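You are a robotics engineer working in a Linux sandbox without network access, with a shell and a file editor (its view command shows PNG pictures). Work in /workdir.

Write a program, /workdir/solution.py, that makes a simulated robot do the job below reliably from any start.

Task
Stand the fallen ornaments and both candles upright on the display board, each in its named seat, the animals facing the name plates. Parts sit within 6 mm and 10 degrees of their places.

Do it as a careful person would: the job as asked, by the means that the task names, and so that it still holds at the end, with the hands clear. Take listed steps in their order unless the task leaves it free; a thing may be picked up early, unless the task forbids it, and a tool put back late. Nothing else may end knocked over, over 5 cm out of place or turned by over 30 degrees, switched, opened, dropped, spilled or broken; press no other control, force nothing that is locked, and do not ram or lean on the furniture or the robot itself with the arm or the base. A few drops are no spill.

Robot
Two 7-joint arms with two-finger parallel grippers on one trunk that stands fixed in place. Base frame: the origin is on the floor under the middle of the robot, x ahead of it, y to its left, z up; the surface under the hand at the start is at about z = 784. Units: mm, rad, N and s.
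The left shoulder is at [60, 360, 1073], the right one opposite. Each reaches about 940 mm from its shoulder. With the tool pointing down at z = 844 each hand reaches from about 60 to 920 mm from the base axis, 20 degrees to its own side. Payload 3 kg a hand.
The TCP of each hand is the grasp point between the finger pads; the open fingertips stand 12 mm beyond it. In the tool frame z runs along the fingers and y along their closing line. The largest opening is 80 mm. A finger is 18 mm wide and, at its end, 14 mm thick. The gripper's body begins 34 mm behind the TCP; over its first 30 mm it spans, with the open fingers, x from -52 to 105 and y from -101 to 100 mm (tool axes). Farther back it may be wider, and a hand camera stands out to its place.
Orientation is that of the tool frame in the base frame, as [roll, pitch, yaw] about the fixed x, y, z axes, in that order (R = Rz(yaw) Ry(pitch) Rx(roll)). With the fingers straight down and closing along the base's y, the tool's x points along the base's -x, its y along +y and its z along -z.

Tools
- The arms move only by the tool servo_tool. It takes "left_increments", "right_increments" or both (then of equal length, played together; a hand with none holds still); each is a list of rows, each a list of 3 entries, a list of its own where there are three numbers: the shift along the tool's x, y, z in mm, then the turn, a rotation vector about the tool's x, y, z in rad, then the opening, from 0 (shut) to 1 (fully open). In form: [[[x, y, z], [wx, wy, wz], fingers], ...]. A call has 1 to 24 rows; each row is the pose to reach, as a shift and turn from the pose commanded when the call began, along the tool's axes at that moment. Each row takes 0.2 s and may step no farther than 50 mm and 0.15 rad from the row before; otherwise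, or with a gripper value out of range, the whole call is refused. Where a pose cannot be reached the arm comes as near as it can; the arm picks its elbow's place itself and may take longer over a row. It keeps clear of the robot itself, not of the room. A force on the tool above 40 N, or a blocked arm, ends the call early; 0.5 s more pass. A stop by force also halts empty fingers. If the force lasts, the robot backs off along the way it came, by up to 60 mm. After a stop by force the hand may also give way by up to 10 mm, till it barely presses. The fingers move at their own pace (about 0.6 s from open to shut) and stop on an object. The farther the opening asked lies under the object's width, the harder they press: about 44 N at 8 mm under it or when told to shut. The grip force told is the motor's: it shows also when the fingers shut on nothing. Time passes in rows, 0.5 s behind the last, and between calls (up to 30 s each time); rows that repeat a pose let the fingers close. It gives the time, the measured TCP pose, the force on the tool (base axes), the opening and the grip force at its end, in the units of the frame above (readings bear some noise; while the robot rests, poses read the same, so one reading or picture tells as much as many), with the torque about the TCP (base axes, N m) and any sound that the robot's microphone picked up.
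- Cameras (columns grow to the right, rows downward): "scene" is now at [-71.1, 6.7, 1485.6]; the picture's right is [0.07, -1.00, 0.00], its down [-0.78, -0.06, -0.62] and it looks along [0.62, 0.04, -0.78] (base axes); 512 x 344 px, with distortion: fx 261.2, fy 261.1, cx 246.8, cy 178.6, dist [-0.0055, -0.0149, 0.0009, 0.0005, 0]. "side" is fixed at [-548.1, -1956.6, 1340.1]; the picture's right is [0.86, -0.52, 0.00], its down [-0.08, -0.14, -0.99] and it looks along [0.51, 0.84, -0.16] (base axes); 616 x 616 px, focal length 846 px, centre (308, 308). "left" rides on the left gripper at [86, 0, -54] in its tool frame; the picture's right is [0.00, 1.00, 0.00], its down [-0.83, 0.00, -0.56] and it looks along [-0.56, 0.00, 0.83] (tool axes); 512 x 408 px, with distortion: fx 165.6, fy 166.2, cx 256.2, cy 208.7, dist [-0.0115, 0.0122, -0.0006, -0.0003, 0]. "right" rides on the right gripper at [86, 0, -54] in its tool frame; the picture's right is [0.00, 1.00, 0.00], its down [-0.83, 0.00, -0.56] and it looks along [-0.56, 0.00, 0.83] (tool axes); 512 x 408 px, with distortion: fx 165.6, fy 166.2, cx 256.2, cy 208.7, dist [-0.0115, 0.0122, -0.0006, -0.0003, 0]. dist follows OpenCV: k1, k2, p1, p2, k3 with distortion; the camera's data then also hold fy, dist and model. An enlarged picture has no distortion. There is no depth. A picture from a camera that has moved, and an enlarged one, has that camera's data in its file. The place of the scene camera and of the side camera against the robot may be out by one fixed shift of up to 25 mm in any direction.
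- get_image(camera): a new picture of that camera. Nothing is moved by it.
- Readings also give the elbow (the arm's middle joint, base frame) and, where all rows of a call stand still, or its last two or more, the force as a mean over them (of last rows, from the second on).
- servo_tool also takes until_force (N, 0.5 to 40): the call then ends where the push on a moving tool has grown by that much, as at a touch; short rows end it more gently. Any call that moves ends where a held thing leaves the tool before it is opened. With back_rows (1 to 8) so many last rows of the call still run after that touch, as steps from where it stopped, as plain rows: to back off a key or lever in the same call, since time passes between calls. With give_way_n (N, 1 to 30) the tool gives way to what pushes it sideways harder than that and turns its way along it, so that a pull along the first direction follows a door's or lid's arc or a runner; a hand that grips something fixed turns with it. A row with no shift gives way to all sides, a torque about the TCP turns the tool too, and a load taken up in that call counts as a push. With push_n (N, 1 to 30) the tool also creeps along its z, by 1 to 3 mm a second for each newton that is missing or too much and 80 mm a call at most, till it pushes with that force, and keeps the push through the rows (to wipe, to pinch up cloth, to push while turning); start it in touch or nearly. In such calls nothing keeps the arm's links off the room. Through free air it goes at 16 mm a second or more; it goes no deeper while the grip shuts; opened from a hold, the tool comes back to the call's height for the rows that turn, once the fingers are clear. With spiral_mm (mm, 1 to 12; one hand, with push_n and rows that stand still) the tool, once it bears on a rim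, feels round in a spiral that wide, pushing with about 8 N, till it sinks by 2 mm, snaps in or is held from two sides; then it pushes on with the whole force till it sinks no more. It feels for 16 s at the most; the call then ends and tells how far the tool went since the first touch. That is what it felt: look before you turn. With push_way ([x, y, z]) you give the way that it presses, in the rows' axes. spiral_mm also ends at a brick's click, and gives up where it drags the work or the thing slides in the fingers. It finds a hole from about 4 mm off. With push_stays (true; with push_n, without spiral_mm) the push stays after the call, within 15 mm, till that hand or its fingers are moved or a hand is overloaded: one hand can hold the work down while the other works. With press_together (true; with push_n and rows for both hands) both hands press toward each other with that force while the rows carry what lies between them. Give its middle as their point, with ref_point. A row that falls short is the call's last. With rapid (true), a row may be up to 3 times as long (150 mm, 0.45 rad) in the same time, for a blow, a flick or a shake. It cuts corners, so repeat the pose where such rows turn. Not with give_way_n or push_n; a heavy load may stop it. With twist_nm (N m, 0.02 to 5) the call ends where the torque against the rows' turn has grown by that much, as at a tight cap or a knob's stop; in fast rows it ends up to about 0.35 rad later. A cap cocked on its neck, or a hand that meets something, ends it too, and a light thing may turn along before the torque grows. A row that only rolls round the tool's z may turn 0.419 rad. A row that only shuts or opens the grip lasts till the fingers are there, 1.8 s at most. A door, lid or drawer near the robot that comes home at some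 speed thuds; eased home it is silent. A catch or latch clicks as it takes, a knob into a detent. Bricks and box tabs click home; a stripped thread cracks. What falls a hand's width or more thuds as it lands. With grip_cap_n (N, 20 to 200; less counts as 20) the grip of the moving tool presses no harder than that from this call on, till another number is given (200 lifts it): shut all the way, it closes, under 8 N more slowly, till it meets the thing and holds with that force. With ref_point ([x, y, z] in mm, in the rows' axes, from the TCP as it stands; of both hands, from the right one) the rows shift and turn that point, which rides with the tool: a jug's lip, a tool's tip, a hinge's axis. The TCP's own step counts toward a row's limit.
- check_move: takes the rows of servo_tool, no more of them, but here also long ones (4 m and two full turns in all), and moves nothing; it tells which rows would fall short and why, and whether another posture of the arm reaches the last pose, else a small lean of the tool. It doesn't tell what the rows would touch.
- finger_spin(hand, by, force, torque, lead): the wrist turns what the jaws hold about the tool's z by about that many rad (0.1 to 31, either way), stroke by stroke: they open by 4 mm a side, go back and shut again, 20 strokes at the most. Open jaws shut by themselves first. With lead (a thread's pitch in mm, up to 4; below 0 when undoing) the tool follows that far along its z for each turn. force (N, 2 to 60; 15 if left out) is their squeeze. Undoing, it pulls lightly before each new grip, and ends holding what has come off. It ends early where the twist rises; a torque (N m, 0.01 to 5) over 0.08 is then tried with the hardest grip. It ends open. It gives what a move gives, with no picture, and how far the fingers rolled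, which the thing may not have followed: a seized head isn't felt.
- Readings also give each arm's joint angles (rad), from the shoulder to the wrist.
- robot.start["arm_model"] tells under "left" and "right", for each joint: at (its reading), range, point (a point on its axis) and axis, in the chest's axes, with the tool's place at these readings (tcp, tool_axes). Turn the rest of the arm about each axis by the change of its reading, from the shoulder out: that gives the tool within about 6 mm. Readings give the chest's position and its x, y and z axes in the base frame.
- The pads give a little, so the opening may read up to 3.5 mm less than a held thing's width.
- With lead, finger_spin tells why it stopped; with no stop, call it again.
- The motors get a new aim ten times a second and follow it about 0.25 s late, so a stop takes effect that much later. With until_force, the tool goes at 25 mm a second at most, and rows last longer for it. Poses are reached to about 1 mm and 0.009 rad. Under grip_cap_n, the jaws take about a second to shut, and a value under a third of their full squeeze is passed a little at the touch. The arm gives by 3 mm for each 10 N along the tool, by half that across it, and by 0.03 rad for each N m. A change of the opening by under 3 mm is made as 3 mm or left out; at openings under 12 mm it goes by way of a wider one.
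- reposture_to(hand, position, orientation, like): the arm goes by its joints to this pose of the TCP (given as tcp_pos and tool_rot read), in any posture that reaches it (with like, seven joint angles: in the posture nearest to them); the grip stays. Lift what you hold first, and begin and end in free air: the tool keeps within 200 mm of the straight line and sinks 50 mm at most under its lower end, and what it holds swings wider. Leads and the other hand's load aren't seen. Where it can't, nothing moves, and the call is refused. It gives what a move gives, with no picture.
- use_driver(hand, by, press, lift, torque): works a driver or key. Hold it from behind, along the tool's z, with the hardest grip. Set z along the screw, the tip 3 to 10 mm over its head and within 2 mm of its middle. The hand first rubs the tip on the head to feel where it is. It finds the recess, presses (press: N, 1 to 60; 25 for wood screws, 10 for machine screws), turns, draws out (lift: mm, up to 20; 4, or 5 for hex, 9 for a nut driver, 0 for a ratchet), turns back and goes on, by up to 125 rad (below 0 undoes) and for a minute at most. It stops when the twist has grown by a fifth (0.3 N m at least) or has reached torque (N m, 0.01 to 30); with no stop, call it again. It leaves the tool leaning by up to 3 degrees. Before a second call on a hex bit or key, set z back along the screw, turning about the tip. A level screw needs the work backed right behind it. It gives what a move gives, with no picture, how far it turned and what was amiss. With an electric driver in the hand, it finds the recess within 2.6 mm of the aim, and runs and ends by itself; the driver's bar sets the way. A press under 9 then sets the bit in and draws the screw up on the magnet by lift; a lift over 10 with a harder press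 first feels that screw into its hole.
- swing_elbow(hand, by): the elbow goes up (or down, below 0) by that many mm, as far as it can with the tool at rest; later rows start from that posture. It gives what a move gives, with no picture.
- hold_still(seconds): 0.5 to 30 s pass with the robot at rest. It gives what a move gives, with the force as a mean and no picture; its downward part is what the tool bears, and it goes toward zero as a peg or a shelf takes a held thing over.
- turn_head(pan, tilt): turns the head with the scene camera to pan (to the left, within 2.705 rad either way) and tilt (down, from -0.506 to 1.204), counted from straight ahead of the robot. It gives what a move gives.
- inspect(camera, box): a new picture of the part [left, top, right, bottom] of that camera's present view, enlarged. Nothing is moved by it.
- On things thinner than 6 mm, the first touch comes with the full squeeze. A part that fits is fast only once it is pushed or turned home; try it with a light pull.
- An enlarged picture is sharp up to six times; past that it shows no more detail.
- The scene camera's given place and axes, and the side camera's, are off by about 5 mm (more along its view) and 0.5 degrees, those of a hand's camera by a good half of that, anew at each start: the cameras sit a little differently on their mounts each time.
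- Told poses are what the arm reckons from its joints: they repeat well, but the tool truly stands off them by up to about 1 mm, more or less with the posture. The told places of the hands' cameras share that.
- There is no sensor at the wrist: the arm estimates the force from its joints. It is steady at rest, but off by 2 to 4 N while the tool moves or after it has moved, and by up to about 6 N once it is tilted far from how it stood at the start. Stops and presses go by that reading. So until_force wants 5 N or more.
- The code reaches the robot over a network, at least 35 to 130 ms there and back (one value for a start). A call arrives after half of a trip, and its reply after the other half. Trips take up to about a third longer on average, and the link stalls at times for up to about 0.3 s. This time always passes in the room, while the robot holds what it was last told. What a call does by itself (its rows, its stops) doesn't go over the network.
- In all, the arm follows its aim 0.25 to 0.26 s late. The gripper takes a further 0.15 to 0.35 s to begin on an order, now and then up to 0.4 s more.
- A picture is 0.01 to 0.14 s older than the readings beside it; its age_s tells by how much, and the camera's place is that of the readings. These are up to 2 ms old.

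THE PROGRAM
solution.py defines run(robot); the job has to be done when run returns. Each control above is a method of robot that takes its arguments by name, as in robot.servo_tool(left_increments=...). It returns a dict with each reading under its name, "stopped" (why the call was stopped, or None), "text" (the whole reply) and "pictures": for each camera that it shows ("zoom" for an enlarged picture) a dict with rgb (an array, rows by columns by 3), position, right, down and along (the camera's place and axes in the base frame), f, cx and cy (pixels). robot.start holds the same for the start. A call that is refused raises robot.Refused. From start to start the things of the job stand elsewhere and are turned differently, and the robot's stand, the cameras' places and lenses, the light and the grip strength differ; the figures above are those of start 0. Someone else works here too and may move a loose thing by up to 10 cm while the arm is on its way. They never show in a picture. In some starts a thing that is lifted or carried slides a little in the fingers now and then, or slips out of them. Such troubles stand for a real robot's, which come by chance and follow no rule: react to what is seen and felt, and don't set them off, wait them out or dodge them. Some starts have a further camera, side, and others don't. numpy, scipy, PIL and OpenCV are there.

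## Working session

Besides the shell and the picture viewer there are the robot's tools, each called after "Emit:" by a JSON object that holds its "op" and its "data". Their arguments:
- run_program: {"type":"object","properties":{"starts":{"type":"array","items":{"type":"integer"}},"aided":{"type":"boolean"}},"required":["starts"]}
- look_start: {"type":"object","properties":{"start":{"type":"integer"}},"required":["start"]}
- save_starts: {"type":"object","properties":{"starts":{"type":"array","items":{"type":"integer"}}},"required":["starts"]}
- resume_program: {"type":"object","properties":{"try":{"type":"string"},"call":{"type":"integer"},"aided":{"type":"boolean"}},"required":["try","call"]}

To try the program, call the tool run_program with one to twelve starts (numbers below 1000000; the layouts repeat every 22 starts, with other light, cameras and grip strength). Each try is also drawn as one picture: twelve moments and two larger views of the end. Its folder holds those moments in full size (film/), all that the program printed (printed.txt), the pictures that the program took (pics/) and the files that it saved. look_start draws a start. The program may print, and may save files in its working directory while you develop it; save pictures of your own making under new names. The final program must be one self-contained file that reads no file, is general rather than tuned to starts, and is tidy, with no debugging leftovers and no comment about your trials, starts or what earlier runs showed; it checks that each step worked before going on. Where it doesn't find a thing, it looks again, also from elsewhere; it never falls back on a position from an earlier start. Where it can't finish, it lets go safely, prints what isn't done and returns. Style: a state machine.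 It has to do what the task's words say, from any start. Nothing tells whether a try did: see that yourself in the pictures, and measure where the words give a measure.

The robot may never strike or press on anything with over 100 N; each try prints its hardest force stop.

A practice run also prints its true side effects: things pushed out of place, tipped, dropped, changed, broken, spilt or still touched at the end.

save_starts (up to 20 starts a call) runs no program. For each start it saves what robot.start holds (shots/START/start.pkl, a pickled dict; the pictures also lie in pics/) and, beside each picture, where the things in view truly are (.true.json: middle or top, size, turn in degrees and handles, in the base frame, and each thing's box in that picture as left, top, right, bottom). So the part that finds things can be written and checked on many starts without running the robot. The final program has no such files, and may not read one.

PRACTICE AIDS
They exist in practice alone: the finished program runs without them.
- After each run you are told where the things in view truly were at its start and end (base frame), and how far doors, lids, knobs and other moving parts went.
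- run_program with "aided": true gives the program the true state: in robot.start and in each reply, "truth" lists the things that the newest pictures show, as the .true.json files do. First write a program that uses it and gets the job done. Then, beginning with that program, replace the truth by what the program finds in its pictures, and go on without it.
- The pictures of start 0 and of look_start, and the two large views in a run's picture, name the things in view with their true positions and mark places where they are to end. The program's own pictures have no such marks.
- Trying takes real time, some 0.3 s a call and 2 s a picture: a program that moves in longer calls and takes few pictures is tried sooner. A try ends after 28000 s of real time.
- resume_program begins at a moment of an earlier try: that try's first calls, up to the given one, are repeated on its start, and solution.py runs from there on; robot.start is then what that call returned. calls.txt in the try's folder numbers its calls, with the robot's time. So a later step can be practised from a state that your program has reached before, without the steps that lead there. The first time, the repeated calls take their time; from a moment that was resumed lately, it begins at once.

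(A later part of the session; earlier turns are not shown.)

View /workdir/viz/m.png

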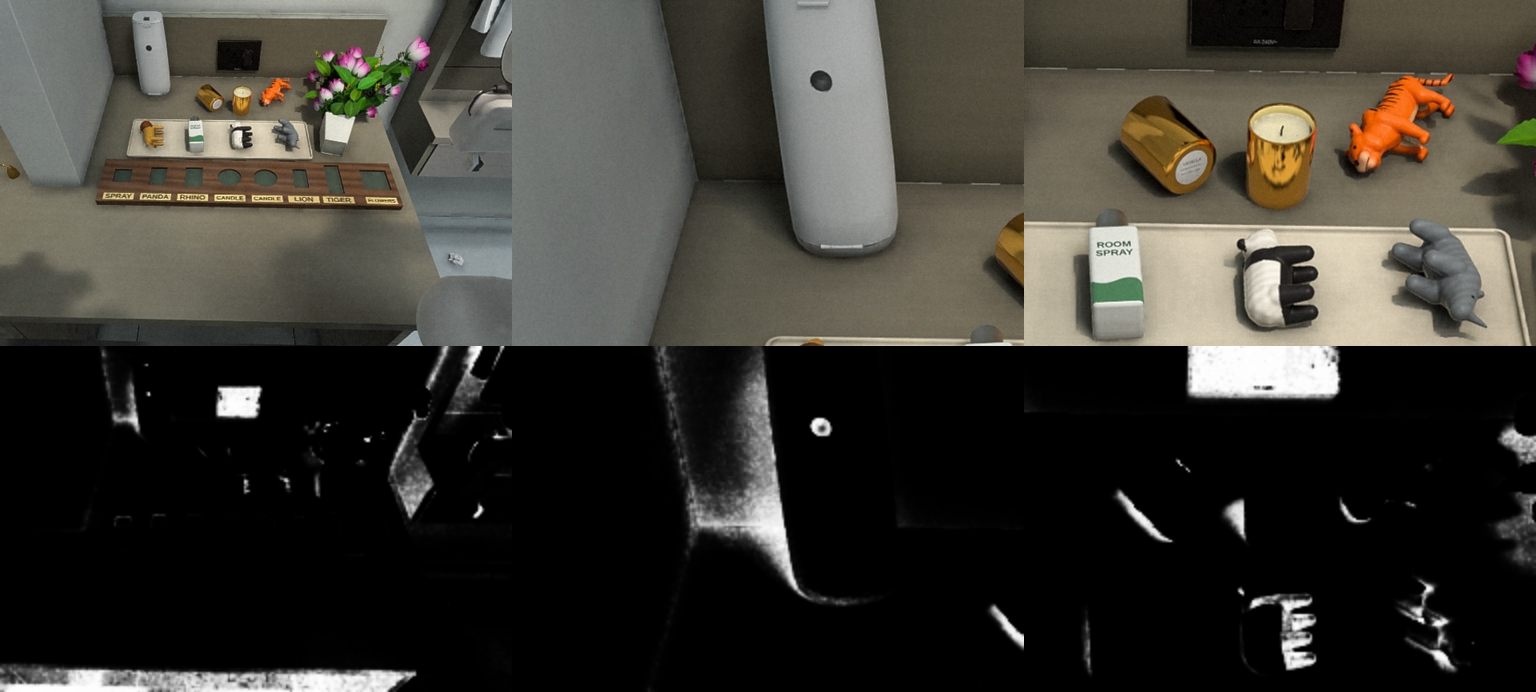

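```bash
cd /workdir && cat > /tmp/p210b.py <<'EOF'
d=load_rec("039_start210")
for i in (25,46,57):
    c=cell_at(d,i+1)
    for cam in d['cams'].values(): cam.cell=c
    th=[t for t in c.things if t.name=='panda'][0]; v=d['view'](i); f=th.pose; shape=th.shape
    print(i,six(f),'fresh',None if c.freshener is None else c.freshener[:3,3],outline_match(shape,f,v,c.screens(th)),colour_match(shape,f,v,c.screens(th),-1),len(shape.outline(f,v.eye)[0]))
    print('  furniture',Obstacles([(c.room,*b) for b in FURNITURE[1:]],[]).ball_gap(th.balls[None]))
import glob,os
for run in sorted(glob.glob('/workdir/runs/03[4-9]_*/rec.pkl'))[::2]:
    name=run.split('/')[-2]; d=load_rec(name)
    i=next(k for k,(cam,t) in enumerate(d['tags']) if t.startswith('survey')); v=d['view'](i)
    out=[]
    for n in ('panda','rhino','spray','lion'):
        shape=SHAPES[n]; tr=[t for t in (d['views'][i]['truth'] or d['views'][i+1]['truth'] or ()) if n in t['name'] and 'small' not in t['name']]
        if not tr: out.append('-'); continue
        size=0.3*v.focal*shape.least_width/v.distance
        ch=cv2.GaussianBlur(cv2.resize(v.tint(shape.sign),None,fx=.25,fy=.25,interpolation=cv2.INTER_AREA),(0,0),size/4)
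        x,y=(v.pixels(np.array([tr[0]['centre']]))[0]/4).astype(int); out.append(f"{n} {ch[y-4:y+5,x-4:x+5].max():.2f}")
    print(name,out)
EOF
tools/run.sh /tmp/p210b.py 2>&1 | tail -40 | cut -c1-250; grep -n "truly.*start" -m1 runs/039_start210/printed.txt | head -1 | cut -c1-100
```

```text
25 [860.31 188.71 836.34 173.53 -12.53  18.47] fresh [876.06 159.5  784.29] (np.float64(0.6179582954550275), 77) -1 126
  furniture [8.63]
46 [861.18 187.27 835.69 173.   -11.74  23.69] fresh [876.06 159.5  784.29] (np.float64(0.5693611655772722), 66) -1 127
  furniture [9.49]
57 [853.27 184.74 839.03 173.29  -5.64  21.73] fresh [875.21 158.66 784.29] (np.float64(0.6150348297474445), 80) -1 128
  furniture [19.6]
034_start113 ['panda 0.31', 'rhino 0.75', 'spray 0.20', 'lion 0.84']
034_start34 ['panda 0.22', 'rhino 0.77', 'spray 0.23', 'lion 0.85']
034_start36 ['panda 0.34', 'rhino 0.79', 'spray 0.24', 'lion 0.87']
034_start38 ['panda 0.23', 'rhino 0.78', 'spray 0.20', 'lion 0.85']
034_start40 ['panda 0.19', 'rhino 0.75', 'spray 0.21', 'lion 0.86']
034_start42 ['panda 0.10', 'rhino 0.73', 'spray 0.21', 'lion 0.88']
036_start0 ['panda 0.19', 'rhino 0.78', 'spray 0.18', 'lion 0.82']
036_start12 ['panda 0.21', 'rhino 0.69', 'spray 0.22', 'lion 0.87']
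036_start2 ['panda 0.22', 'rhino 0.79', 'spray 0.19', 'lion 0.83']
036_start4 ['panda 0.25', 'rhino 0.79', 'spray 0.28', 'lion 0.86']
037_start44 ['panda 0.17', 'rhino 0.71', 'spray 0.24', 'lion 0.84']
037_start46 ['panda 0.26', 'rhino 0.72', 'spray 0.26', 'lion 0.84']
037_start48 ['panda 0.20', 'rhino 0.77', 'spray 0.20', 'lion 0.84']
037_start50 ['panda 0.35', 'rhino 0.76', 'spray 0.23', 'lion 0.82']
037_start52 ['panda 0.24', 'rhino 0.77', 'spray 0.21', 'lion 0.85']
037_start54 ['panda 0.24', 'rhino 0.75', 'spray 0.18', 'lion 0.85']
039_start205 ['panda 0.25', 'rhino 0.81', 'spray 0.24', 'lion 0.84']
039_start210 ['panda 0.14', 'rhino 0.71', 'spray 0.19', 'lion 0.84']
```

```bash
cd /workdir && n=$(grep -n "no clear way" runs/039_start210/log.txt | head -1 | cut -d: -f1); tools/lg 039_start210 $((n-22)) $((n+8)) 170; cat dev/smallheld.py
```

```text
 locate spray [339, 338] [0.71 0.59] moved [1.5 0.36] err[-1.1 -0.1 0.8] tilt 0/0 yaw -150/30.0
 plan spray right seat cost 3.1 [ 366. -3. 861. -180. 0. -60.] at [ 0. 0. 76.] lean 0 w 36
pick spray call 1014 view 340 t 1618 real 1888
 locate spray [340, 339, 338] [0.77 0.71 0.5 ] moved [0.77 0.25] err[-1.3 -0.5 1.4] tilt 0/0 yaw -150/30.0
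 grip off [ 0.5 -0.2 0.8 0.1 0.1 0.2] force [2.2, 1.3, 1.5]
 grip 34.2 36.1 38.5 [2.2, 1.4, 1.5]
lift spray call 1019 view 341 t 1629 real 1897
route spray call 1020 view 341 t 1631 real 1899
 plan spray right place cost 0.9 [ 530. 204. 871. -180. -0. -90.] None
place spray call 1020 view 341 t 1631 real 1899
 watch (np.float64(9.9), array([ 190., -162., 239.])) 0.5s
 load spray [342, 343] [0.9 0.87] moved [-0.4 -1.2 1.5 0.3 0.5 -0.2] err[ 0.6 -0.3 0.5] tilt 1/0 yaw 180/0.0 w 34.2 0.8s
 load spray [344, 345] [0.94 0.93] moved [-0.3 -0.1 0.9 -0.2 0.1 -0. ] err[ 1.2 0.1 -0.9] tilt 1/1 yaw -180/0.0 w 34.2 0.7s
 lower -0.4 [-0.4 0.2 0.4 0.1 0.3 -0.1] [2.0, 1.2, -0.5]
 load spray [346, 347] [0.62 0.93] moved [ 0.3 -0.3 1. 0. 0.2 -0.1] err[ 0.4 0.1 -1.3] tilt 1/0 yaw 180/0.0 w 34.2 0.7s
 sits True [-0.2 0.7 -1.4 0.6 0.1 0.3] err[ 0.4 0.1 -1.3] tilt 1/0 yaw 180/0.0
verify spray call 1044 view 350 t 1661 real 1939
 locate spray [348, 349] [0.9 0.46] moved [4.42 1.18] err[ 3.3 -1.9 2.1] tilt 0/0 yaw 179/0.0
 sits True [-0.2 1.3 0.5 0.2 0. -0.4] err[ 1.5 -0.8 0.6] tilt 0/0 yaw 179/0.0
survey spray call 1044 view 350 t 1661 real 1941
 TROUBLE no clear way for the left hand
recover call 1044 view 350 t 1661 real 1942
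survey call 1044 view 350 t 1661 real 1942
 panda SEAT; rhino SEAT; lion SEAT; spray SEAT; candle SEAT; candle SEAT; tiger SEAT; pot [ 644. -367. 816.]
choose call 1052 view 351 t 1677 real 1954
 locate pot [353, 352] [0.68 0.33] moved [0.6 1.58] err[-103. 69. -61.] tilt 83/84 yaw -12/-104.0
 plan pot right lay cost 15.3 [ 664. -374. 838. 179. 37. 164.] at [-19. 0. 64.] lean 120 w 72
pick pot call 1057 view 354 t 1683 real 1964
 locate pot [354, 353, 352] [0.76 0.65 0.31] moved [0.38 0.82] err[-102.8 69.3 -60.8] tilt 83/84 yaw -7/-104.0
part,nparts=int(sys.argv[1]),int(sys.argv[2])
runs=sorted(os.path.basename(os.path.dirname(p)) for os in [__import__('os')] for p in glob.glob('/workdir/runs/03[34]_start*/rec.pkl'))[part::nparts]
for run in runs:
    d=load_rec(run); V=d['views']; rng=np.random.default_rng(sum(map(ord,run)))
    pairs=[i for i,r in enumerate(V) if r.get('fitted',('pot',))[0]!='pot'][::2]
    for i in pairs:
        u=rng.random(); s=rng.uniform(-1,1,3)*(10,10,25)
        if u>.16: continue
        r=V[i+1]; name,old=r['fitted']; shape=SHAPES[name]; tool,width,_,_,believed=r['hands'][r['cam']]; pads=backed(tool,-PAD_MIDDLE)
        screens=[move_balls(p,SHAPES[n].balls) for n,p in r['things'] if p is not None]; mode='slip' if u<.1 else 'asis'
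        if mode=='slip': believed=pads@pose(turn(Y,s[2]),(s[0],0,s[1]))@inverse(pads)@old
        views=[d['view'](i),d['view'](i+1)]; t=time.process_time()
        f=fit_held(shape,believed,pads,views,screens,shape.folds>1)
        ang=difference(f,old)[1] if name!='candle' else math.degrees(math.acos(min(1,f[:3,2]@old[:3,2])))
        print(run,i,mode,name,V[i]['tag'].split()[0],f'{difference(f,old,shape.centre)[0]:.1f} {ang:.1f}',*(f'{agreement(shape,g,v,screens):.2f}' for g in (old,f) for v in views),f'{time.process_time()-t:.1f}',flush=True)
```

```bash
cd /workdir && PYTHONPATH=tools python3 - <<'EOF'
from sub import *
f='src/54_finder.py'
sub(f,'(chance > 0.15))','(chance > 0.06))')
sub(f,'''NEAR_SEARCH, WIDE_SEARCH = (6, 4, 3, 2, 1.5, 1.2), (12, 9, 6, 4, 3, 2, 1.5, 1.2)
''','''NEAR_SEARCH, WIDE_SEARCH = (6, 4, 3, 2, 1.5, 1.2), (12, 9, 6, 4, 3, 2, 1.5, 1.2)
NEAR_SWINGS, FAR_SWINGS = np.r_[-39:40:3], np.r_[-130:-40:4, 42:131:4]
''')
sub(f,'''def slip_guesses(shape, believed, pads, views, weights, screens, count):
    """Of all ways in which the thing can have slipped between the pads, those that put its outline best on edges."""
    swings, steps = np.arange(-39, 40, 3.0), np.arange(-18, 19, 2.0)
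''','''def slip_guesses(shape, believed, pads, views, weights, screens, swings):
    """Of all ways in which the thing can have slid and swung between the pads, those that put its outline best on edges."""
    steps = np.arange(-18, 19, 2.0)
''')
sub(f,'''    return [slipped(believed, pads, swings[peak[0]], *steps[peak[1:]]) for peak in peaks[np.argsort(-scores[tuple(peaks.T)])[:count]]]
''','''    peaks = peaks[np.argsort(-scores[tuple(peaks.T)])[:10]]
    return [slipped(believed, pads, swings[peak[0]], *steps[peak[1:]]) for peak in peaks]
''')
sub(f,'''    if shape.leafy or max(score for score, _ in found) < GOOD:
        start = flat_on_pads(believed, pads) if shape.leafy else believed
        found += [tried(guess, NEAR_SEARCH[1:]) for guess in slip_guesses(shape, start, pads, views, weights, screens, 10)]
''','''    start = flat_on_pads(believed, pads) if shape.leafy else believed
    for swings, enough in ((NEAR_SWINGS, np.inf),) if shape.leafy else ((NEAR_SWINGS, GOOD), (FAR_SWINGS, SURE)):
        if max(score for score, _ in found) < enough:
            found += [tried(guess, NEAR_SEARCH[1:]) for guess in slip_guesses(shape, start, pads, views, weights, screens, swings)]
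''')
f='src/66_search.py'
sub(f,'''                if all(np.linalg.norm(apply(frame, shape.centre) - other.centre) > 28 for other in cell.placed(thing)):
''','''                if cell.has_room(thing, frame):
''')
sub(f,'''    """Looks for the thing in a wide picture, and more closely wherever that has its colour."""
    found = [(SURE, None)]
    for place in sightings(cell, thing, view)[:4]:
''','''    """Looks for the thing in a wide picture, and more closely wherever that has its colour and has not misled twice."""
    found = [(SURE, None)]
    places = [place for place in sightings(cell, thing, view) if sum(np.linalg.norm(place - miss) < 70 for miss in thing.misses) < 2]
    for place in places[:5]:
''')
sub(f,'''    for thing in missing:
        thing.setbacks += 3 * (thing.pose is None)
''','''    for thing in missing:
        if thing.pose is None:
            thing.setbacks, thing.misses = thing.setbacks + 3, []
''')
sub(f,'''        thing.pose = thing.seat = None
        search(''','''        thing.misses += [] if shape.leafy else [thing.centre]
        thing.pose = thing.seat = None
        search(''')
f='src/60_cell.py'
sub(f,'''        self.picks, self.setbacks, self.failed_grips = collections.Counter(), 0, []
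''','''        self.picks, self.setbacks, self.failed_grips, self.misses = collections.Counter(), 0, [], []
''')
sub(f,'''    def ground(self, point):''','''    def has_room(self, thing, frame):
        """Whether the thing can be at this pose, which it cannot within another one, the wall or the pillar."""
        walls, centre = Boxes([(self.room, *box) for box in FURNITURE[1:3]]), apply(frame, thing.shape.centre)
        return walls.distance(apply(frame, thing.shape.spheres[:, :3])).min() > -20 and all(
            np.linalg.norm(centre - other.centre) > 28 for other in self.placed(thing))

    def ground(self, point):''')
EOF
cat > dev/farheld.py <<'EOF'
import os
part,nparts=int(sys.argv[1]),int(sys.argv[2])
runs=sorted(os.path.basename(os.path.dirname(p)) for p in glob.glob('/workdir/runs/03[79]_start*/rec.pkl'))[part::nparts]
for run in runs:
    d=load_rec(run); V=d['views']; rng=np.random.default_rng(sum(map(ord,run)))
    pairs=[i for i,r in enumerate(V) if r.get('fitted',('pot',))[0]!='pot'][::2]
    for i in pairs:
        u=rng.random(); s=rng.uniform(-1,1,3)*(6,6,1); s[2]=np.sign(s[2])*(45+70*abs(s[2]))
        r=V[i+1]; name,old=r['fitted']; shape=SHAPES[name]; tool,width,_,_,believed=r['hands'][r['cam']]; pads=backed(tool,-PAD_MIDDLE)
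        screens=[move_balls(p,SHAPES[n].balls) for n,p in r['things'] if p is not None]
        views=[d['view'](i),d['view'](i+1)]
        weak=np.average([agreement(shape,old,v,screens) for v in views],weights=(2,1))<0.55
        for mode in ['slip']*(u<.12)+['asis']*int(weak):
            b=pads@pose(turn(Y,s[2]),(s[0],0,s[1]))@inverse(pads)@old if mode=='slip' else believed
            t=time.process_time(); f=fit_held(shape,b,pads,views,screens,shape.folds>1)
            ang=difference(f,old)[1] if name!='candle' else math.degrees(math.acos(min(1,f[:3,2]@old[:3,2])))
            print(run,i,mode,name,V[i]['tag'].split()[0],f'{difference(f,old,shape.centre)[0]:.1f} {ang:.1f}',*(f'{agreement(shape,g,v,screens):.2f}' for g in (old,f) for v in views),f'{time.process_time()-t:.1f}',flush=True)
EOF
(timeout 560 tools/run.sh dev/farheld.py 0 2 > /tmp/far0.txt 2>&1 &) ; timeout 560 tools/run.sh dev/farheld.py 1 2 > /tmp/far1.txt 2>&1; sleep 10; cat /tmp/far[01].txt | awk '{n[$3]++; if($6>4||$7>8){b[$3]++; print}} END{for(k in n)print k,n[k],b[k]+0}' | tail -50
```

```text
037_start48 102 slip candle place 4.7 98.3 0.69 0.90 0.47 0.40 3.3
037_start50 101 slip candle place 3.1 11.2 0.78 0.90 0.62 0.62 3.0
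037_start54 107 slip candle place 7.9 91.2 0.41 0.69 0.48 0.34 3.1
037_start49 180 slip tiger place 4.7 6.7 0.84 0.82 0.60 0.65 8.1
037_start51 69 slip lion place 3.0 11.0 0.85 0.85 0.63 0.65 3.3
037_start53 127 slip candle place 16.1 72.0 0.57 0.13 0.32 0.29 5.8
asis 36 0
slip 77 6
```

```bash
cd /workdir && cat > /tmp/chk.py <<'EOF'
import os
worst={}; ranks=collections.Counter(); counts=collections.Counter()
for run in sorted(glob.glob('/workdir/runs/03[4-9]_*/rec.pkl')):
    name=run.split('/')[-2]; d=load_rec(name); walls=Boxes([(d['board'],*b) for b in FURNITURE[1:3]])
    for r in d['views'][20::3]:
        for n,p in r['things']:
            if p is not None and not (name=='039_start210' and n=='panda'):
                g=walls.distance(apply(p,SHAPES[n].spheres[:,:3])).min()
                if g<worst.get(n,(99,))[0]: worst[n]=(round(g),name)
    i=next(k for k,(cam,t) in enumerate(d['tags']) if t.startswith('survey')); j=next(k for k,(cam,t) in enumerate(d['tags']) if t.startswith('choose'))
    truth=d['views'][i]['truth']
    if not truth: continue
    c=cell_at(d,j); v=d['view'](i)
    for cam in d['cams'].values(): cam.cell=c
    poses={t:t.pose for t in c.things}
    for t in c.things: t.pose=None
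    for t in sorted(c.things,key=lambda t:SEARCH_ORDER.index(t.name)):
        S=sightings(c,t,v); tr=[np.array(x['centre']) for x in truth if (t.name if t.name!='candle' else 'gold candle') in x['name'] and 'small' not in x['name'] and 'button' not in x['name']]
        k=next((k for k,s in enumerate(S) if any(np.linalg.norm((s-x)[:2])<(150 if t.name=='pot' else 60) for x in tr)),None)
        ranks[t.name,k]+=1; counts[t.name]+=len(S); t.pose=poses[t]
print(worst); print(sorted(ranks.items(),key=str)); print(counts)
EOF
timeout 550 tools/run.sh /tmp/chk.py 2>&1 | tail
```

```text
{'tiger': (-6, '034_start40'), 'candle': (-10, '034_start43'), 'spray': (-1, '034_start39'), 'lion': (87, '039_start211')}
[(('candle', 0), 7), (('candle', 1), 65), (('lion', 0), 36), (('panda', 0), 14), (('panda', 1), 19), (('panda', 2), 3), (('pot', 0), 36), (('rhino', 0), 35), (('rhino', 1), 1), (('spray', 0), 30), (('spray', 1), 6), (('tiger', 0), 36)]
Counter({'candle': 514, 'panda': 257, 'lion': 215, 'tiger': 144, 'spray': 119, 'rhino': 81, 'pot': 61})
```

```bash
cd /workdir && cp -r src /tmp/src_bak_040 && tools/build.sh dev/record.py dev/trace.py
```

```text
2783 /workdir/solution.py
```

Emit:
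{"op": "run_program", "data": {"starts": [210,212,213,214,215,216,217,218,219,220,221,222], "aided": true}}

```text
start 210: the program ran to its end; ended at 1244 s after 745 calls; force stops 0; side effects: none; picture: runs/040_start210/film.png
truly, at the start (base frame, mm): room spray bottle middle [674.0, 41.0, 806.0], turned -85.0 degrees; toy panda middle [672.0, -75.0, 807.0], turned -2.0 degrees; toy rhino middle [671.0, -192.0, 809.0], turned -172.0 degrees; gold candle middle [813.0, 5.0, 809.0], turned -55.0 degrees; gold candle middle [792.0, -79.0, 815.0], turned -85.0 degrees; toy lion middle [672.0, 153.0, 803.0], turned 6.0 degrees; toy tiger middle [863.0, -180.0, 801.0], turned 155.0 degrees; artificial flower pot middle [763.0, -375.0, 877.0], turned -104.0 degrees; display board middle [518.0, -85.0, 792.0], turned -90.0 degrees; air freshener lid catch middle [867.0, 165.0, 992.0], slid to -0.0 (shut 0.0, open 4.0); flat tray middle [672.0, -20.0, 788.0], turned -90.0 degrees; spray button middle [885.0, 165.0, 996.0], slid to -0.0 (shut 0.0, open 2.0)
truly, at the end (base frame, mm): room spray bottle middle [530.0, 205.0, 849.0], turned 180.0 degrees; toy panda middle [515.0, 121.0, 823.0], turned -180.0 degrees; toy rhino middle [517.0, 38.0, 823.0], turned 180.0 degrees; gold candle middle [528.0, -47.0, 826.0], turned -116.0 degrees; gold candle middle [530.0, -127.0, 826.0], turned -75.0 degrees; toy lion middle [522.0, -208.0, 826.0], turned -180.0 degrees; toy tiger middle [521.0, -284.0, 825.0], turned 180.0 degrees; artificial flower pot middle [489.0, -333.0, 958.0], turned 180.0 degrees; candle snuffer middle [537.0, 559.0, 802.0], turned -88.0 degrees
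truly, parts that move: air freshener lid catch slides from 0 (shut) to 4 (open) mm: -0 at the start, -0 to -0 on the way, -0 at the end; spray button slides from 0 (shut) to 2 (open) mm: -0 at the start, -0 to -0 on the way, -0 at the end; air freshener lid turns from 0 (shut) to 92 (open) degrees: -0 at the start, -0 to -0 on the way, -0 at the end; socket switch turns from -6 (shut) to 6 (open) degrees: -6 at the start, -6 to -6 on the way, -6 at the end
the panda stands in its seat
the lion stands in its seat
the spray stands in its seat
the candle stands in its seat
the candle stands in its seat
the rhino stands in its seat
the tiger stands in its seat
the pot stands in its seat
All things stand in their seats.

start 212: the program ran to its end; ended at 2013 s after 1157 calls; force stops 0; side effects: none; picture: runs/040_start212/film.png
truly, at the start (base frame, mm): room spray bottle middle [679.0, 197.0, 806.0], turned -86.0 degrees; toy panda middle [675.0, 82.0, 807.0], turned -3.0 degrees; toy rhino middle [672.0, -35.0, 809.0], turned -173.0 degrees; gold candle middle [814.0, 263.0, 809.0], turned -74.0 degrees; gold candle middle [817.0, 109.0, 815.0], turned -73.0 degrees; toy lion middle [679.0, 309.0, 803.0], turned 5.0 degrees; toy tiger middle [864.0, -30.0, 801.0], turned 154.0 degrees; artificial flower pot middle [763.0, -225.0, 877.0], turned -104.0 degrees; display board middle [518.0, 65.0, 792.0], turned -90.0 degrees; flat tray middle [676.0, 137.0, 788.0], turned -91.0 degrees; lighter trigger middle [472.0, 893.0, 794.0], slid to -0.0 (shut 0.0, open 7.0); socket switch middle [941.0, 53.0, 854.0], turned to -6.0 degrees (shut -6.0, open 6.0)
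truly, at the end (base frame, mm): room spray bottle middle [530.0, 354.0, 849.0], turned 90.0 degrees; toy panda middle [516.0, 271.0, 823.0], turned -180.0 degrees; toy rhino middle [517.0, 188.0, 823.0], turned -180.0 degrees; gold candle middle [529.0, 22.0, 826.0], turned 35.0 degrees; gold candle middle [529.0, 106.0, 826.0], turned -83.0 degrees; toy lion middle [521.0, -58.0, 826.0], turned 180.0 degrees; toy tiger middle [521.0, -134.0, 825.0], turned -180.0 degrees; artificial flower pot middle [489.0, -182.0, 958.0], turned 180.0 degrees
truly, parts that move: lighter trigger slides from 0 (shut) to 7 (open) mm: -0 at the start, -0 to -0 on the way, -0 at the end; socket switch turns from -6 (shut) to 6 (open) degrees: -6 at the start, -6 to -6 on the way, -6 at the end; air freshener lid turns from 0 (shut) to 92 (open) degrees: -0 at the start, -0 to -0 on the way, -0 at the end; small spray bottle trigger turns from 0 (shut) to 20 (open) degrees: -0 at the start, -0 to -0 on the way, -0 at the end; spray button slides from 0 (shut) to 2 (open) mm: -0 at the start, -0 to -0 on the way, -0 at the end; air freshener lid catch slides from 0 (shut) to 4 (open) mm: -0 at the start, -0 to -0 on the way, -0 at the end
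place: the panda slipped out of the left hand
the rhino stands in its seat
the lion stands in its seat
the candle stands in its seat
the candle stands in its seat
place: the tiger slipped out of the right hand
the tiger stands in its seat
verify: the rhino does not stand in its seat
place: the panda slipped out of the left hand
the spray stands in its seat
the panda stands in its seat
the spray stands in its seat
the pot stands in its seat
All things stand in their seats.

start 213: the program ran to its end; ended at 1161 s after 671 calls; force stops 0; side effects: none; picture: runs/040_start213/film.png
truly, at the start (base frame, mm): room spray bottle middle [674.0, 191.0, 806.0], turned -85.0 degrees; toy panda middle [672.0, 75.0, 807.0], turned -2.0 degrees; toy rhino middle [671.0, -42.0, 809.0], turned -172.0 degrees; gold candle middle [806.0, 221.0, 809.0], turned -82.0 degrees; gold candle middle [801.0, 108.0, 815.0], turned -96.0 degrees; toy lion middle [672.0, 302.0, 803.0], turned 6.0 degrees; toy tiger middle [857.0, 9.0, 801.0], turned 174.0 degrees; artificial flower pot middle [763.0, -225.0, 877.0], turned -104.0 degrees; display board middle [518.0, 65.0, 792.0], turned -90.0 degrees; lighter trigger middle [472.0, 893.0, 794.0], slid to -0.0 (shut 0.0, open 7.0); candle snuffer middle [537.0, 708.0, 802.0], turned -88.0 degrees; gas lighter middle [475.0, 862.0, 794.0], turned -90.0 degrees; flat tray middle [672.0, 130.0, 788.0], turned -90.0 degrees
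truly, at the end (base frame, mm): room spray bottle middle [529.0, 356.0, 849.0], turned 0.0 degrees; toy panda middle [515.0, 272.0, 823.0], turned 180.0 degrees; toy rhino middle [517.0, 189.0, 823.0], turned -180.0 degrees; gold candle middle [528.0, 22.0, 826.0], turned -84.0 degrees; gold candle middle [529.0, 106.0, 826.0], turned -97.0 degrees; toy lion middle [520.0, -59.0, 826.0], turned 179.0 degrees; toy tiger middle [521.0, -134.0, 825.0], turned 180.0 degrees; artificial flower pot middle [488.0, -182.0, 958.0], turned 179.0 degrees
truly, parts that move: lighter trigger slides from 0 (shut) to 7 (open) mm: -0 at the start, -0 to -0 on the way, -0 at the end; air freshener lid turns from 0 (shut) to 92 (open) degrees: -0 at the start, -0 to -0 on the way, -0 at the end; air freshener lid catch slides from 0 (shut) to 4 (open) mm: -0 at the start, -0 to -0 on the way, -0 at the end; spray button slides from 0 (shut) to 2 (open) mm: -0 at the start, -0 to -0 on the way, -0 at the end; socket switch turns from -6 (shut) to 6 (open) degrees: -6 at the start, -6 to -6 on the way, -6 at the end; small spray bottle trigger turns from 0 (shut) to 20 (open) degrees: -0 at the start, -0 to -0 on the way, -0 at the end; air freshener switch slides from 0 (shut) to 14 (open) mm: 0 at the start, 0 to 0 on the way, 0 at the end
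the panda stands in its seat
the lion stands in its seat
the spray stands in its seat
the candle stands in its seat
the candle stands in its seat
the tiger stands in its seat
the rhino stands in its seat
the pot stands in its seat
All things stand in their seats.

start 214: the program ran to its end; ended at 951 s after 563 calls; force stops 0; side effects: none; picture: runs/040_start214/film.png
truly, at the start (base frame, mm): room spray bottle middle [674.0, 191.0, 806.0], turned -85.0 degrees; toy panda middle [672.0, 75.0, 807.0], turned -2.0 degrees; toy rhino middle [671.0, -42.0, 809.0], turned -172.0 degrees; gold candle middle [824.0, 199.0, 809.0], turned -89.0 degrees; gold candle middle [816.0, 75.0, 815.0], turned -74.0 degrees; toy lion middle [672.0, 303.0, 803.0], turned 6.0 degrees; toy tiger middle [852.0, -52.0, 801.0], turned 171.0 degrees; artificial flower pot middle [763.0, -225.0, 877.0], turned -104.0 degrees; display board middle [518.0, 65.0, 792.0], turned -90.0 degrees; lighter trigger middle [472.0, 893.0, 794.0], slid to -0.0 (shut 0.0, open 7.0); candle snuffer middle [537.0, 709.0, 802.0], turned -88.0 degrees; gas lighter middle [475.0, 863.0, 794.0], turned -90.0 degrees; flat tray middle [672.0, 130.0, 788.0], turned -90.0 degrees; top desk drawer middle [389.0, 816.0, 647.0], slid to 0.0 (shut 0.0, open 360.0)
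truly, at the end (base frame, mm): room spray bottle middle [529.0, 353.0, 849.0], turned 0.0 degrees; toy panda middle [515.0, 272.0, 823.0], turned -180.0 degrees; toy rhino middle [516.0, 189.0, 823.0], turned -180.0 degrees; gold candle middle [529.0, 23.0, 826.0], turned -54.0 degrees; gold candle middle [528.0, 106.0, 826.0], turned -73.0 degrees; toy lion middle [522.0, -58.0, 826.0], turned 180.0 degrees; toy tiger middle [520.0, -135.0, 825.0], turned -179.0 degrees; artificial flower pot middle [489.0, -181.0, 958.0], turned 180.0 degrees
truly, parts that move: lighter trigger slides from 0 (shut) to 7 (open) mm: -0 at the start, -0 to -0 on the way, -0 at the end; top desk drawer slides from 0 (shut) to 360 (open) mm: 0 at the start, 0 to 0 on the way, 0 at the end; air freshener lid catch slides from 0 (shut) to 4 (open) mm: -0 at the start, -0 to -0 on the way, -0 at the end; air freshener lid turns from 0 (shut) to 92 (open) degrees: -0 at the start, -0 to -0 on the way, -0 at the end; small spray bottle trigger turns from 0 (shut) to 20 (open) degrees: -0 at the start, -0 to -0 on the way, -0 at the end; spray button slides from 0 (shut) to 2 (open) mm: -0 at the start, -0 to -0 on the way, -0 at the end; socket switch turns from -6 (shut) to 6 (open) degrees: -6 at the start, -6 to -6 on the way, -6 at the end
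the panda stands in its seat
the rhino stands in its seat
the lion stands in its seat
the spray stands in its seat
the candle stands in its seat
the candle stands in its seat
the tiger stands in its seat
the pot stands in its seat
All things stand in their seats.

start 215: the program ran to its end; ended at 1085 s after 643 calls; force stops 0; side effects: none; picture: runs/040_start215/film.png
truly, at the start (base frame, mm): room spray bottle middle [681.0, 198.0, 806.0], turned -86.0 degrees; toy panda middle [677.0, 83.0, 807.0], turned -3.0 degrees; toy rhino middle [674.0, -34.0, 809.0], turned -173.0 degrees; gold candle middle [839.0, 149.0, 809.0], turned -82.0 degrees; gold candle middle [811.0, 63.0, 815.0], turned -82.0 degrees; toy lion middle [681.0, 310.0, 803.0], turned 5.0 degrees; toy tiger middle [860.0, -35.0, 801.0], turned 162.0 degrees; artificial flower pot middle [763.0, -225.0, 877.0], turned -104.0 degrees; lighter trigger middle [472.0, 893.0, 794.0], slid to -0.0 (shut 0.0, open 7.0); candle snuffer middle [537.0, 708.0, 802.0], turned -88.0 degrees; gas lighter middle [475.0, 862.0, 794.0], turned -90.0 degrees; display board middle [518.0, 65.0, 792.0], turned -90.0 degrees; top desk drawer middle [389.0, 816.0, 647.0], slid to 0.0 (shut 0.0, open 360.0); flat tray middle [678.0, 137.0, 788.0], turned -91.0 degrees; socket switch middle [941.0, 53.0, 854.0], turned to -6.0 degrees (shut -6.0, open 6.0)
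truly, at the end (base frame, mm): room spray bottle middle [529.0, 354.0, 849.0], turned -1.0 degrees; toy panda middle [514.0, 271.0, 823.0], turned -180.0 degrees; toy rhino middle [516.0, 188.0, 823.0], turned -180.0 degrees; gold candle middle [529.0, 23.0, 826.0], turned -55.0 degrees; gold candle middle [529.0, 105.0, 826.0], turned -92.0 degrees; toy lion middle [523.0, -59.0, 826.0], turned 180.0 degrees; toy tiger middle [521.0, -134.0, 825.0], turned 180.0 degrees; artificial flower pot middle [489.0, -182.0, 958.0], turned 179.0 degrees
truly, parts that move: lighter trigger slides from 0 (shut) to 7 (open) mm: -0 at the start, -0 to -0 on the way, -0 at the end; top desk drawer slides from 0 (shut) to 360 (open) mm: 0 at the start, 0 to 0 on the way, 0 at the end; socket switch turns from -6 (shut) to 6 (open) degrees: -6 at the start, -6 to -6 on the way, -6 at the end; air freshener lid turns from 0 (shut) to 92 (open) degrees: -0 at the start, -0 to -0 on the way, -0 at the end; small spray bottle trigger turns from 0 (shut) to 20 (open) degrees: -0 at the start, -0 to -0 on the way, -0 at the end; air freshener lid catch slides from 0 (shut) to 4 (open) mm: -0 at the start, -0 to -0 on the way, -0 at the end
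the panda stands in its seat
pass_on: the rhino slipped out of the right hand
the rhino stands in its seat
the lion stands in its seat
the spray stands in its seat
the candle stands in its seat
the candle stands in its seat
the tiger stands in its seat
the pot stands in its seat
All things stand in their seats.

start 216: the program ran to its end; ended at 1080 s after 641 calls; force stops 0; side effects: none; picture: runs/040_start216/film.png
truly, at the start (base frame, mm): room spray bottle middle [674.0, 141.0, 806.0], turned -85.0 degrees; toy panda middle [672.0, 25.0, 807.0], turned -2.0 degrees; toy rhino middle [671.0, -92.0, 809.0], turned -172.0 degrees; gold candle middle [836.0, 146.0, 809.0], turned -91.0 degrees; gold candle middle [792.0, 58.0, 815.0], turned -86.0 degrees; toy lion middle [672.0, 252.0, 803.0], turned 6.0 degrees; toy tiger middle [872.0, -87.0, 801.0], turned 167.0 degrees; artificial flower pot middle [763.0, -275.0, 877.0], turned -104.0 degrees; lighter trigger middle [472.0, 843.0, 794.0], slid to -0.0 (shut 0.0, open 7.0); display board middle [518.0, 15.0, 792.0], turned -90.0 degrees; gas lighter middle [475.0, 812.0, 794.0], turned -90.0 degrees; candle snuffer middle [537.0, 658.0, 802.0], turned -88.0 degrees; flat tray middle [672.0, 80.0, 788.0], turned -90.0 degrees
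truly, at the end (base frame, mm): room spray bottle middle [529.0, 304.0, 849.0], turned -90.0 degrees; toy panda middle [514.0, 222.0, 823.0], turned -180.0 degrees; toy rhino middle [516.0, 139.0, 823.0], turned -180.0 degrees; gold candle middle [528.0, -26.0, 826.0], turned -74.0 degrees; gold candle middle [529.0, 56.0, 826.0], turned -86.0 degrees; toy lion middle [523.0, -108.0, 826.0], turned 180.0 degrees; toy tiger middle [520.0, -184.0, 825.0], turned -180.0 degrees; artificial flower pot middle [489.0, -233.0, 958.0], turned 179.0 degrees; candle snuffer middle [537.0, 658.0, 802.0], turned -88.0 degrees
truly, parts that move: lighter trigger slides from 0 (shut) to 7 (open) mm: -0 at the start, -0 to -0 on the way, -0 at the end; air freshener lid turns from 0 (shut) to 92 (open) degrees: -0 at the start, -0 to -0 on the way, -0 at the end; socket switch turns from -6 (shut) to 6 (open) degrees: -6 at the start, -6 to -6 on the way, -6 at the end; air freshener switch slides from 0 (shut) to 14 (open) mm: 0 at the start, 0 to 0 on the way, 0 at the end; small spray bottle trigger turns from 0 (shut) to 20 (open) degrees: -0 at the start, -0 to -0 on the way, -0 at the end; air freshener lid catch slides from 0 (shut) to 4 (open) mm: -0 at the start, -0 to -0 on the way, -0 at the end
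lift: stopped in row 4 (right hand): the held thing left the tool; the commanded pose is now the measured one
pass_on: the panda slipped out of the right hand
the panda stands in its seat
the rhino stands in its seat
the lion stands in its seat
the spray stands in its seat
the candle stands in its seat
the tiger stands in its seat
the candle stands in its seat
the pot stands in its seat
All things stand in their seats.

start 217: the program ran to its end; ended at 1080 s after 623 calls; force stops 0; side effects: none; picture: runs/040_start217/film.png
truly, at the start (base frame, mm): room spray bottle middle [682.0, 238.0, 806.0], turned -85.0 degrees; toy panda middle [680.0, 123.0, 807.0], turned -2.0 degrees; toy rhino middle [679.0, 5.0, 809.0], turned -172.0 degrees; gold candle middle [806.0, 238.0, 809.0], turned -84.0 degrees; gold candle middle [793.0, 157.0, 815.0], turned -89.0 degrees; toy lion middle [681.0, 350.0, 803.0], turned 6.0 degrees; toy tiger middle [853.0, 14.0, 801.0], turned 168.0 degrees; artificial flower pot middle [763.0, -175.0, 877.0], turned -104.0 degrees; lighter trigger middle [472.0, 943.0, 794.0], slid to -0.0 (shut 0.0, open 7.0); candle snuffer middle [537.0, 758.0, 802.0], turned -88.0 degrees; display board middle [518.0, 115.0, 792.0], turned -90.0 degrees; gas lighter middle [475.0, 912.0, 794.0], turned -90.0 degrees
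truly, at the end (base frame, mm): room spray bottle middle [529.0, 404.0, 849.0], turned 0.0 degrees; toy panda middle [515.0, 322.0, 823.0], turned 179.0 degrees; toy rhino middle [517.0, 239.0, 823.0], turned 180.0 degrees; gold candle middle [528.0, 73.0, 826.0], turned 66.0 degrees; gold candle middle [529.0, 156.0, 826.0], turned -100.0 degrees; toy lion middle [523.0, -7.0, 826.0], turned 180.0 degrees; toy tiger middle [521.0, -86.0, 825.0], turned 179.0 degrees; artificial flower pot middle [488.0, -132.0, 958.0], turned 179.0 degrees
truly, parts that move: lighter trigger slides from 0 (shut) to 7 (open) mm: -0 at the start, -0 to -0 on the way, -0 at the end; air freshener lid turns from 0 (shut) to 92 (open) degrees: -0 at the start, -0 to -0 on the way, -0 at the end; socket switch turns from -6 (shut) to 6 (open) degrees: -6 at the start, -6 to -6 on the way, -6 at the end
the panda stands in its seat
the lion stands in its seat
the spray stands in its seat
the candle stands in its seat
the candle stands in its seat
the rhino stands in its seat
the tiger stands in its seat
the pot stands in its seat
All things stand in their seats.

start 218: the program ran to its end; ended at 1304 s after 779 calls; force stops 0; side effects: none; picture: runs/040_start218/film.png
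truly, at the start (base frame, mm): room spray bottle middle [674.0, 41.0, 806.0], turned -85.0 degrees; toy panda middle [672.0, -75.0, 807.0], turned -2.0 degrees; toy rhino middle [671.0, -192.0, 809.0], turned -172.0 degrees; gold candle middle [823.0, 64.0, 809.0], turned -65.0 degrees; gold candle middle [786.0, -62.0, 815.0], turned -86.0 degrees; toy lion middle [672.0, 153.0, 803.0], turned 6.0 degrees; toy tiger middle [857.0, -184.0, 801.0], turned 163.0 degrees; artificial flower pot middle [763.0, -375.0, 877.0], turned -104.0 degrees; display board middle [518.0, -85.0, 792.0], turned -90.0 degrees; flat tray middle [672.0, -20.0, 788.0], turned -90.0 degrees
truly, at the end (base frame, mm): room spray bottle middle [529.0, 205.0, 849.0], turned 180.0 degrees; toy panda middle [515.0, 121.0, 823.0], turned -180.0 degrees; toy rhino middle [516.0, 39.0, 823.0], turned -180.0 degrees; gold candle middle [528.0, -44.0, 826.0], turned 6.0 degrees; gold candle middle [529.0, -127.0, 826.0], turned -86.0 degrees; toy lion middle [522.0, -207.0, 826.0], turned 179.0 degrees; toy tiger middle [521.0, -285.0, 825.0], turned -180.0 degrees; artificial flower pot middle [489.0, -335.0, 958.0], turned 180.0 degrees; candle snuffer middle [537.0, 559.0, 802.0], turned -88.0 degrees
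truly, parts that move: air freshener lid turns from 0 (shut) to 92 (open) degrees: -0 at the start, -0 to -0 on the way, -0 at the end; socket switch turns from -6 (shut) to 6 (open) degrees: -6 at the start, -6 to -6 on the way, -6 at the end; air freshener switch slides from 0 (shut) to 14 (open) mm: 0 at the start, 0 to 0 on the way, 0 at the end
the panda stands in its seat
the lion stands in its seat
the spray stands in its seat
the candle stands in its seat
the candle stands in its seat
pass_on: the rhino slipped out of the right hand
the rhino stands in its seat
the tiger stands in its seat
the pot stands in its seat
All things stand in their seats.

start 219: the program ran to its end; ended at 1214 s after 706 calls; force stops 0; side effects: none; picture: runs/040_start219/film.png
truly, at the start (base frame, mm): room spray bottle middle [674.0, 191.0, 806.0], turned -85.0 degrees; toy panda middle [672.0, 75.0, 807.0], turned -2.0 degrees; toy rhino middle [671.0, -42.0, 809.0], turned -172.0 degrees; gold candle middle [828.0, 243.0, 809.0], turned -49.0 degrees; gold candle middle [799.0, 116.0, 815.0], turned -87.0 degrees; toy lion middle [672.0, 302.0, 803.0], turned 6.0 degrees; toy tiger middle [868.0, -25.0, 801.0], turned 154.0 degrees; artificial flower pot middle [763.0, -225.0, 877.0], turned -104.0 degrees; display board middle [518.0, 65.0, 792.0], turned -90.0 degrees; flat tray middle [672.0, 130.0, 788.0], turned -90.0 degrees; socket switch middle [941.0, 53.0, 854.0], turned to -6.0 degrees (shut -6.0, open 6.0); candle snuffer middle [537.0, 708.0, 802.0], turned -88.0 degrees; gas lighter middle [475.0, 862.0, 794.0], turned -90.0 degrees
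truly, at the end (base frame, mm): room spray bottle middle [530.0, 354.0, 849.0], turned -1.0 degrees; toy panda middle [514.0, 271.0, 823.0], turned -180.0 degrees; toy rhino middle [517.0, 189.0, 823.0], turned 180.0 degrees; gold candle middle [529.0, 23.0, 826.0], turned 6.0 degrees; gold candle middle [529.0, 107.0, 826.0], turned -76.0 degrees; toy lion middle [521.0, -58.0, 826.0], turned 179.0 degrees; toy tiger middle [521.0, -134.0, 825.0], turned -180.0 degrees; artificial flower pot middle [489.0, -183.0, 958.0], turned 180.0 degrees
truly, parts that move: socket switch turns from -6 (shut) to 6 (open) degrees: -6 at the start, -6 to -6 on the way, -6 at the end; air freshener lid turns from 0 (shut) to 92 (open) degrees: -0 at the start, -0 to -0 on the way, -0 at the end; air freshener switch slides from 0 (shut) to 14 (open) mm: 0 at the start, 0 to 0 on the way, 0 at the end; small spray bottle trigger turns from 0 (shut) to 20 (open) degrees: -0 at the start, -0 to -0 on the way, -0 at the end
the panda stands in its seat
the lion stands in its seat
pick: the spray is not where it was
the spray stands in its seat
the candle stands in its seat
the candle stands in its seat
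the tiger stands in its seat
the rhino stands in its seat
the pot stands in its seat
All things stand in their seats.

start 220: the program ran to its end; ended at 1098 s after 661 calls; force stops 0; side effects: none; picture: runs/040_start220/film.png
truly, at the start (base frame, mm): room spray bottle middle [678.0, 117.0, 806.0], turned -84.0 degrees; toy panda middle [678.0, 1.0, 807.0], turned -1.0 degrees; toy rhino middle [680.0, -116.0, 809.0], turned -170.0 degrees; gold candle middle [834.0, 128.0, 809.0], turned -79.0 degrees; gold candle middle [795.0, -38.0, 815.0], turned -87.0 degrees; toy lion middle [674.0, 228.0, 803.0], turned 7.0 degrees; toy tiger middle [858.0, -136.0, 801.0], turned 158.0 degrees; artificial flower pot middle [763.0, -325.0, 877.0], turned -104.0 degrees; display board middle [518.0, -35.0, 792.0], turned -90.0 degrees; lighter trigger middle [472.0, 793.0, 794.0], slid to -0.0 (shut 0.0, open 7.0); gas lighter middle [475.0, 762.0, 794.0], turned -90.0 degrees; candle snuffer middle [537.0, 608.0, 802.0], turned -88.0 degrees; flat tray middle [677.0, 56.0, 788.0], turned -89.0 degrees; sponge middle [615.0, 760.0, 800.0]
truly, at the end (base frame, mm): room spray bottle middle [529.0, 254.0, 849.0], turned 180.0 degrees; toy panda middle [514.0, 171.0, 823.0], turned -179.0 degrees; toy rhino middle [517.0, 88.0, 823.0], turned 180.0 degrees; gold candle middle [529.0, 5.0, 826.0], turned 35.0 degrees; gold candle middle [528.0, -77.0, 826.0], turned -117.0 degrees; toy lion middle [522.0, -158.0, 826.0], turned 180.0 degrees; toy tiger middle [521.0, -237.0, 825.0], turned -180.0 degrees; artificial flower pot middle [490.0, -282.0, 958.0], turned 179.0 degrees; candle snuffer middle [537.0, 608.0, 802.0], turned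 -88.0 degrees
truly, parts that move: lighter trigger slides from 0 (shut) to 7 (open) mm: -0 at the start, -0 to -0 on the way, -0 at the end; air freshener lid turns from 0 (shut) to 92 (open) degrees: -0 at the start, -0 to -0 on the way, -0 at the end; socket switch turns from -6 (shut) to 6 (open) degrees: -6 at the start, -6 to -6 on the way, -6 at the end; small spray bottle trigger turns from 0 (shut) to 20 (open) degrees: -0 at the start, -0 to -0 on the way, -0 at the end; air freshener lid catch slides from 0 (shut) to 4 (open) mm: -0 at the start, -0 to -0 on the way, -0 at the end; spray button slides from 0 (shut) to 2 (open) mm: -0 at the start, -0 to -0 on the way, -0 at the end
the panda stands in its seat
the rhino stands in its seat
the lion stands in its seat
the spray stands in its seat
the candle stands in its seat
the tiger stands in its seat
the candle stands in its seat
the pot stands in its seat
All things stand in their seats.

start 221: the program ran to its end; ended at 1026 s after 605 calls; force stops 0; side effects: none; picture: runs/040_start221/film.png
truly, at the start (base frame, mm): room spray bottle middle [673.0, 214.0, 806.0], turned -86.0 degrees; toy panda middle [670.0, 99.0, 807.0], turned -3.0 degrees; toy rhino middle [668.0, -19.0, 809.0], turned -172.0 degrees; gold candle middle [840.0, 207.0, 809.0], turned -89.0 degrees; gold candle middle [813.0, 97.0, 815.0], turned -61.0 degrees; toy lion middle [673.0, 326.0, 803.0], turned 5.0 degrees; toy tiger middle [852.0, -15.0, 801.0], turned 171.0 degrees; artificial flower pot middle [763.0, -225.0, 877.0], turned -104.0 degrees; display board middle [518.0, 65.0, 792.0], turned -90.0 degrees; candle snuffer middle [537.0, 708.0, 802.0], turned -88.0 degrees; gas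 lighter middle [475.0, 862.0, 794.0], turned -90.0 degrees; flat tray middle [671.0, 153.0, 788.0], turned -91.0 degrees
truly, at the end (base frame, mm): room spray bottle middle [529.0, 354.0, 849.0], turned 0.0 degrees; toy panda middle [515.0, 271.0, 823.0], turned 180.0 degrees; toy rhino middle [516.0, 189.0, 823.0], turned 180.0 degrees; gold candle middle [529.0, 23.0, 826.0], turned -54.0 degrees; gold candle middle [528.0, 106.0, 826.0], turned -91.0 degrees; toy lion middle [522.0, -58.0, 826.0], turned -180.0 degrees; toy tiger middle [521.0, -136.0, 825.0], turned -179.0 degrees; artificial flower pot middle [488.0, -181.0, 958.0], turned 179.0 degrees
truly, parts that move: small spray bottle trigger turns from 0 (shut) to 20 (open) degrees: -0 at the start, -0 to -0 on the way, -0 at the end; air freshener lid turns from 0 (shut) to 92 (open) degrees: -0 at the start, -0 to -0 on the way, -0 at the end; socket switch turns from -6 (shut) to 6 (open) degrees: -6 at the start, -6 to -6 on the way, -6 at the end; air freshener lid catch slides from 0 (shut) to 4 (open) mm: -0 at the start, -0 to -0 on the way, -0 at the end; spray button slides from 0 (shut) to 2 (open) mm: -0 at the start, -0 to -0 on the way, -0 at the end; air freshener switch slides from 0 (shut) to 14 (open) mm: 0 at the start, 0 to 0 on the way, 0 at the end
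the panda stands in its seat
the lion stands in its seat
the spray stands in its seat
the candle stands in its seat
the candle stands in its seat
the rhino stands in its seat
the tiger stands in its seat
the pot stands in its seat
All things stand in their seats.

start 222: the program ran to its end; ended at 1158 s after 662 calls; force stops 0; side effects: none; picture: runs/040_start222/film.png
truly, at the start (base frame, mm): room spray bottle middle [681.0, 213.0, 806.0], turned -84.0 degrees; toy panda middle [680.0, 98.0, 807.0], turned -1.0 degrees; toy rhino middle [681.0, -20.0, 809.0], turned -171.0 degrees; gold candle middle [822.0, 230.0, 809.0], turned -84.0 degrees; gold candle middle [816.0, 81.0, 815.0], turned -113.0 degrees; toy lion middle [678.0, 325.0, 803.0], turned 6.0 degrees; toy tiger middle [851.0, -22.0, 801.0], turned 164.0 degrees; artificial flower pot middle [763.0, -225.0, 877.0], turned -104.0 degrees; display board middle [518.0, 65.0, 792.0], turned -90.0 degrees; lighter trigger middle [472.0, 893.0, 794.0], slid to -0.0 (shut 0.0, open 7.0)
truly, at the end (base frame, mm): room spray bottle middle [529.0, 356.0, 849.0], turned -90.0 degrees; toy panda middle [516.0, 271.0, 823.0], turned 180.0 degrees; toy rhino middle [516.0, 188.0, 823.0], turned -180.0 degrees; gold candle middle [530.0, 24.0, 826.0], turned -114.0 degrees; gold candle middle [529.0, 106.0, 826.0], turned -3.0 degrees; toy lion middle [522.0, -58.0, 826.0], turned 180.0 degrees; toy tiger middle [521.0, -133.0, 825.0], turned 180.0 degrees; artificial flower pot middle [489.0, -182.0, 958.0], turned 180.0 degrees
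truly, parts that move: lighter trigger slides from 0 (shut) to 7 (open) mm: -0 at the start, -0 to -0 on the way, -0 at the end; small spray bottle trigger turns from 0 (shut) to 20 (open) degrees: -0 at the start, -0 to -0 on the way, -0 at the end; air freshener lid turns from 0 (shut) to 92 (open) degrees: -0 at the start, -0 to -0 on the way, -0 at the end; air freshener lid catch slides from 0 (shut) to 4 (open) mm: -0 at the start, -0 to -0 on the way, -0 at the end; air freshener switch slides from 0 (shut) to 14 (open) mm: 0 at the start, 0 to 0 on the way, 0 at the end; socket switch turns from -6 (shut) to 6 (open) degrees: -6 at the start, -6 to -6 on the way, -6 at the end; spray button slides from 0 (shut) to 2 (open) mm: -0 at the start, -0 to -0 on the way, -0 at the end
the panda stands in its seat
the lion stands in its seat
the spray stands in its seat
the candle stands in its seat
the candle stands in its seat
the rhino stands in its seat
the tiger stands in its seat
the pot stands in its seat
All things stand in their seats.
```

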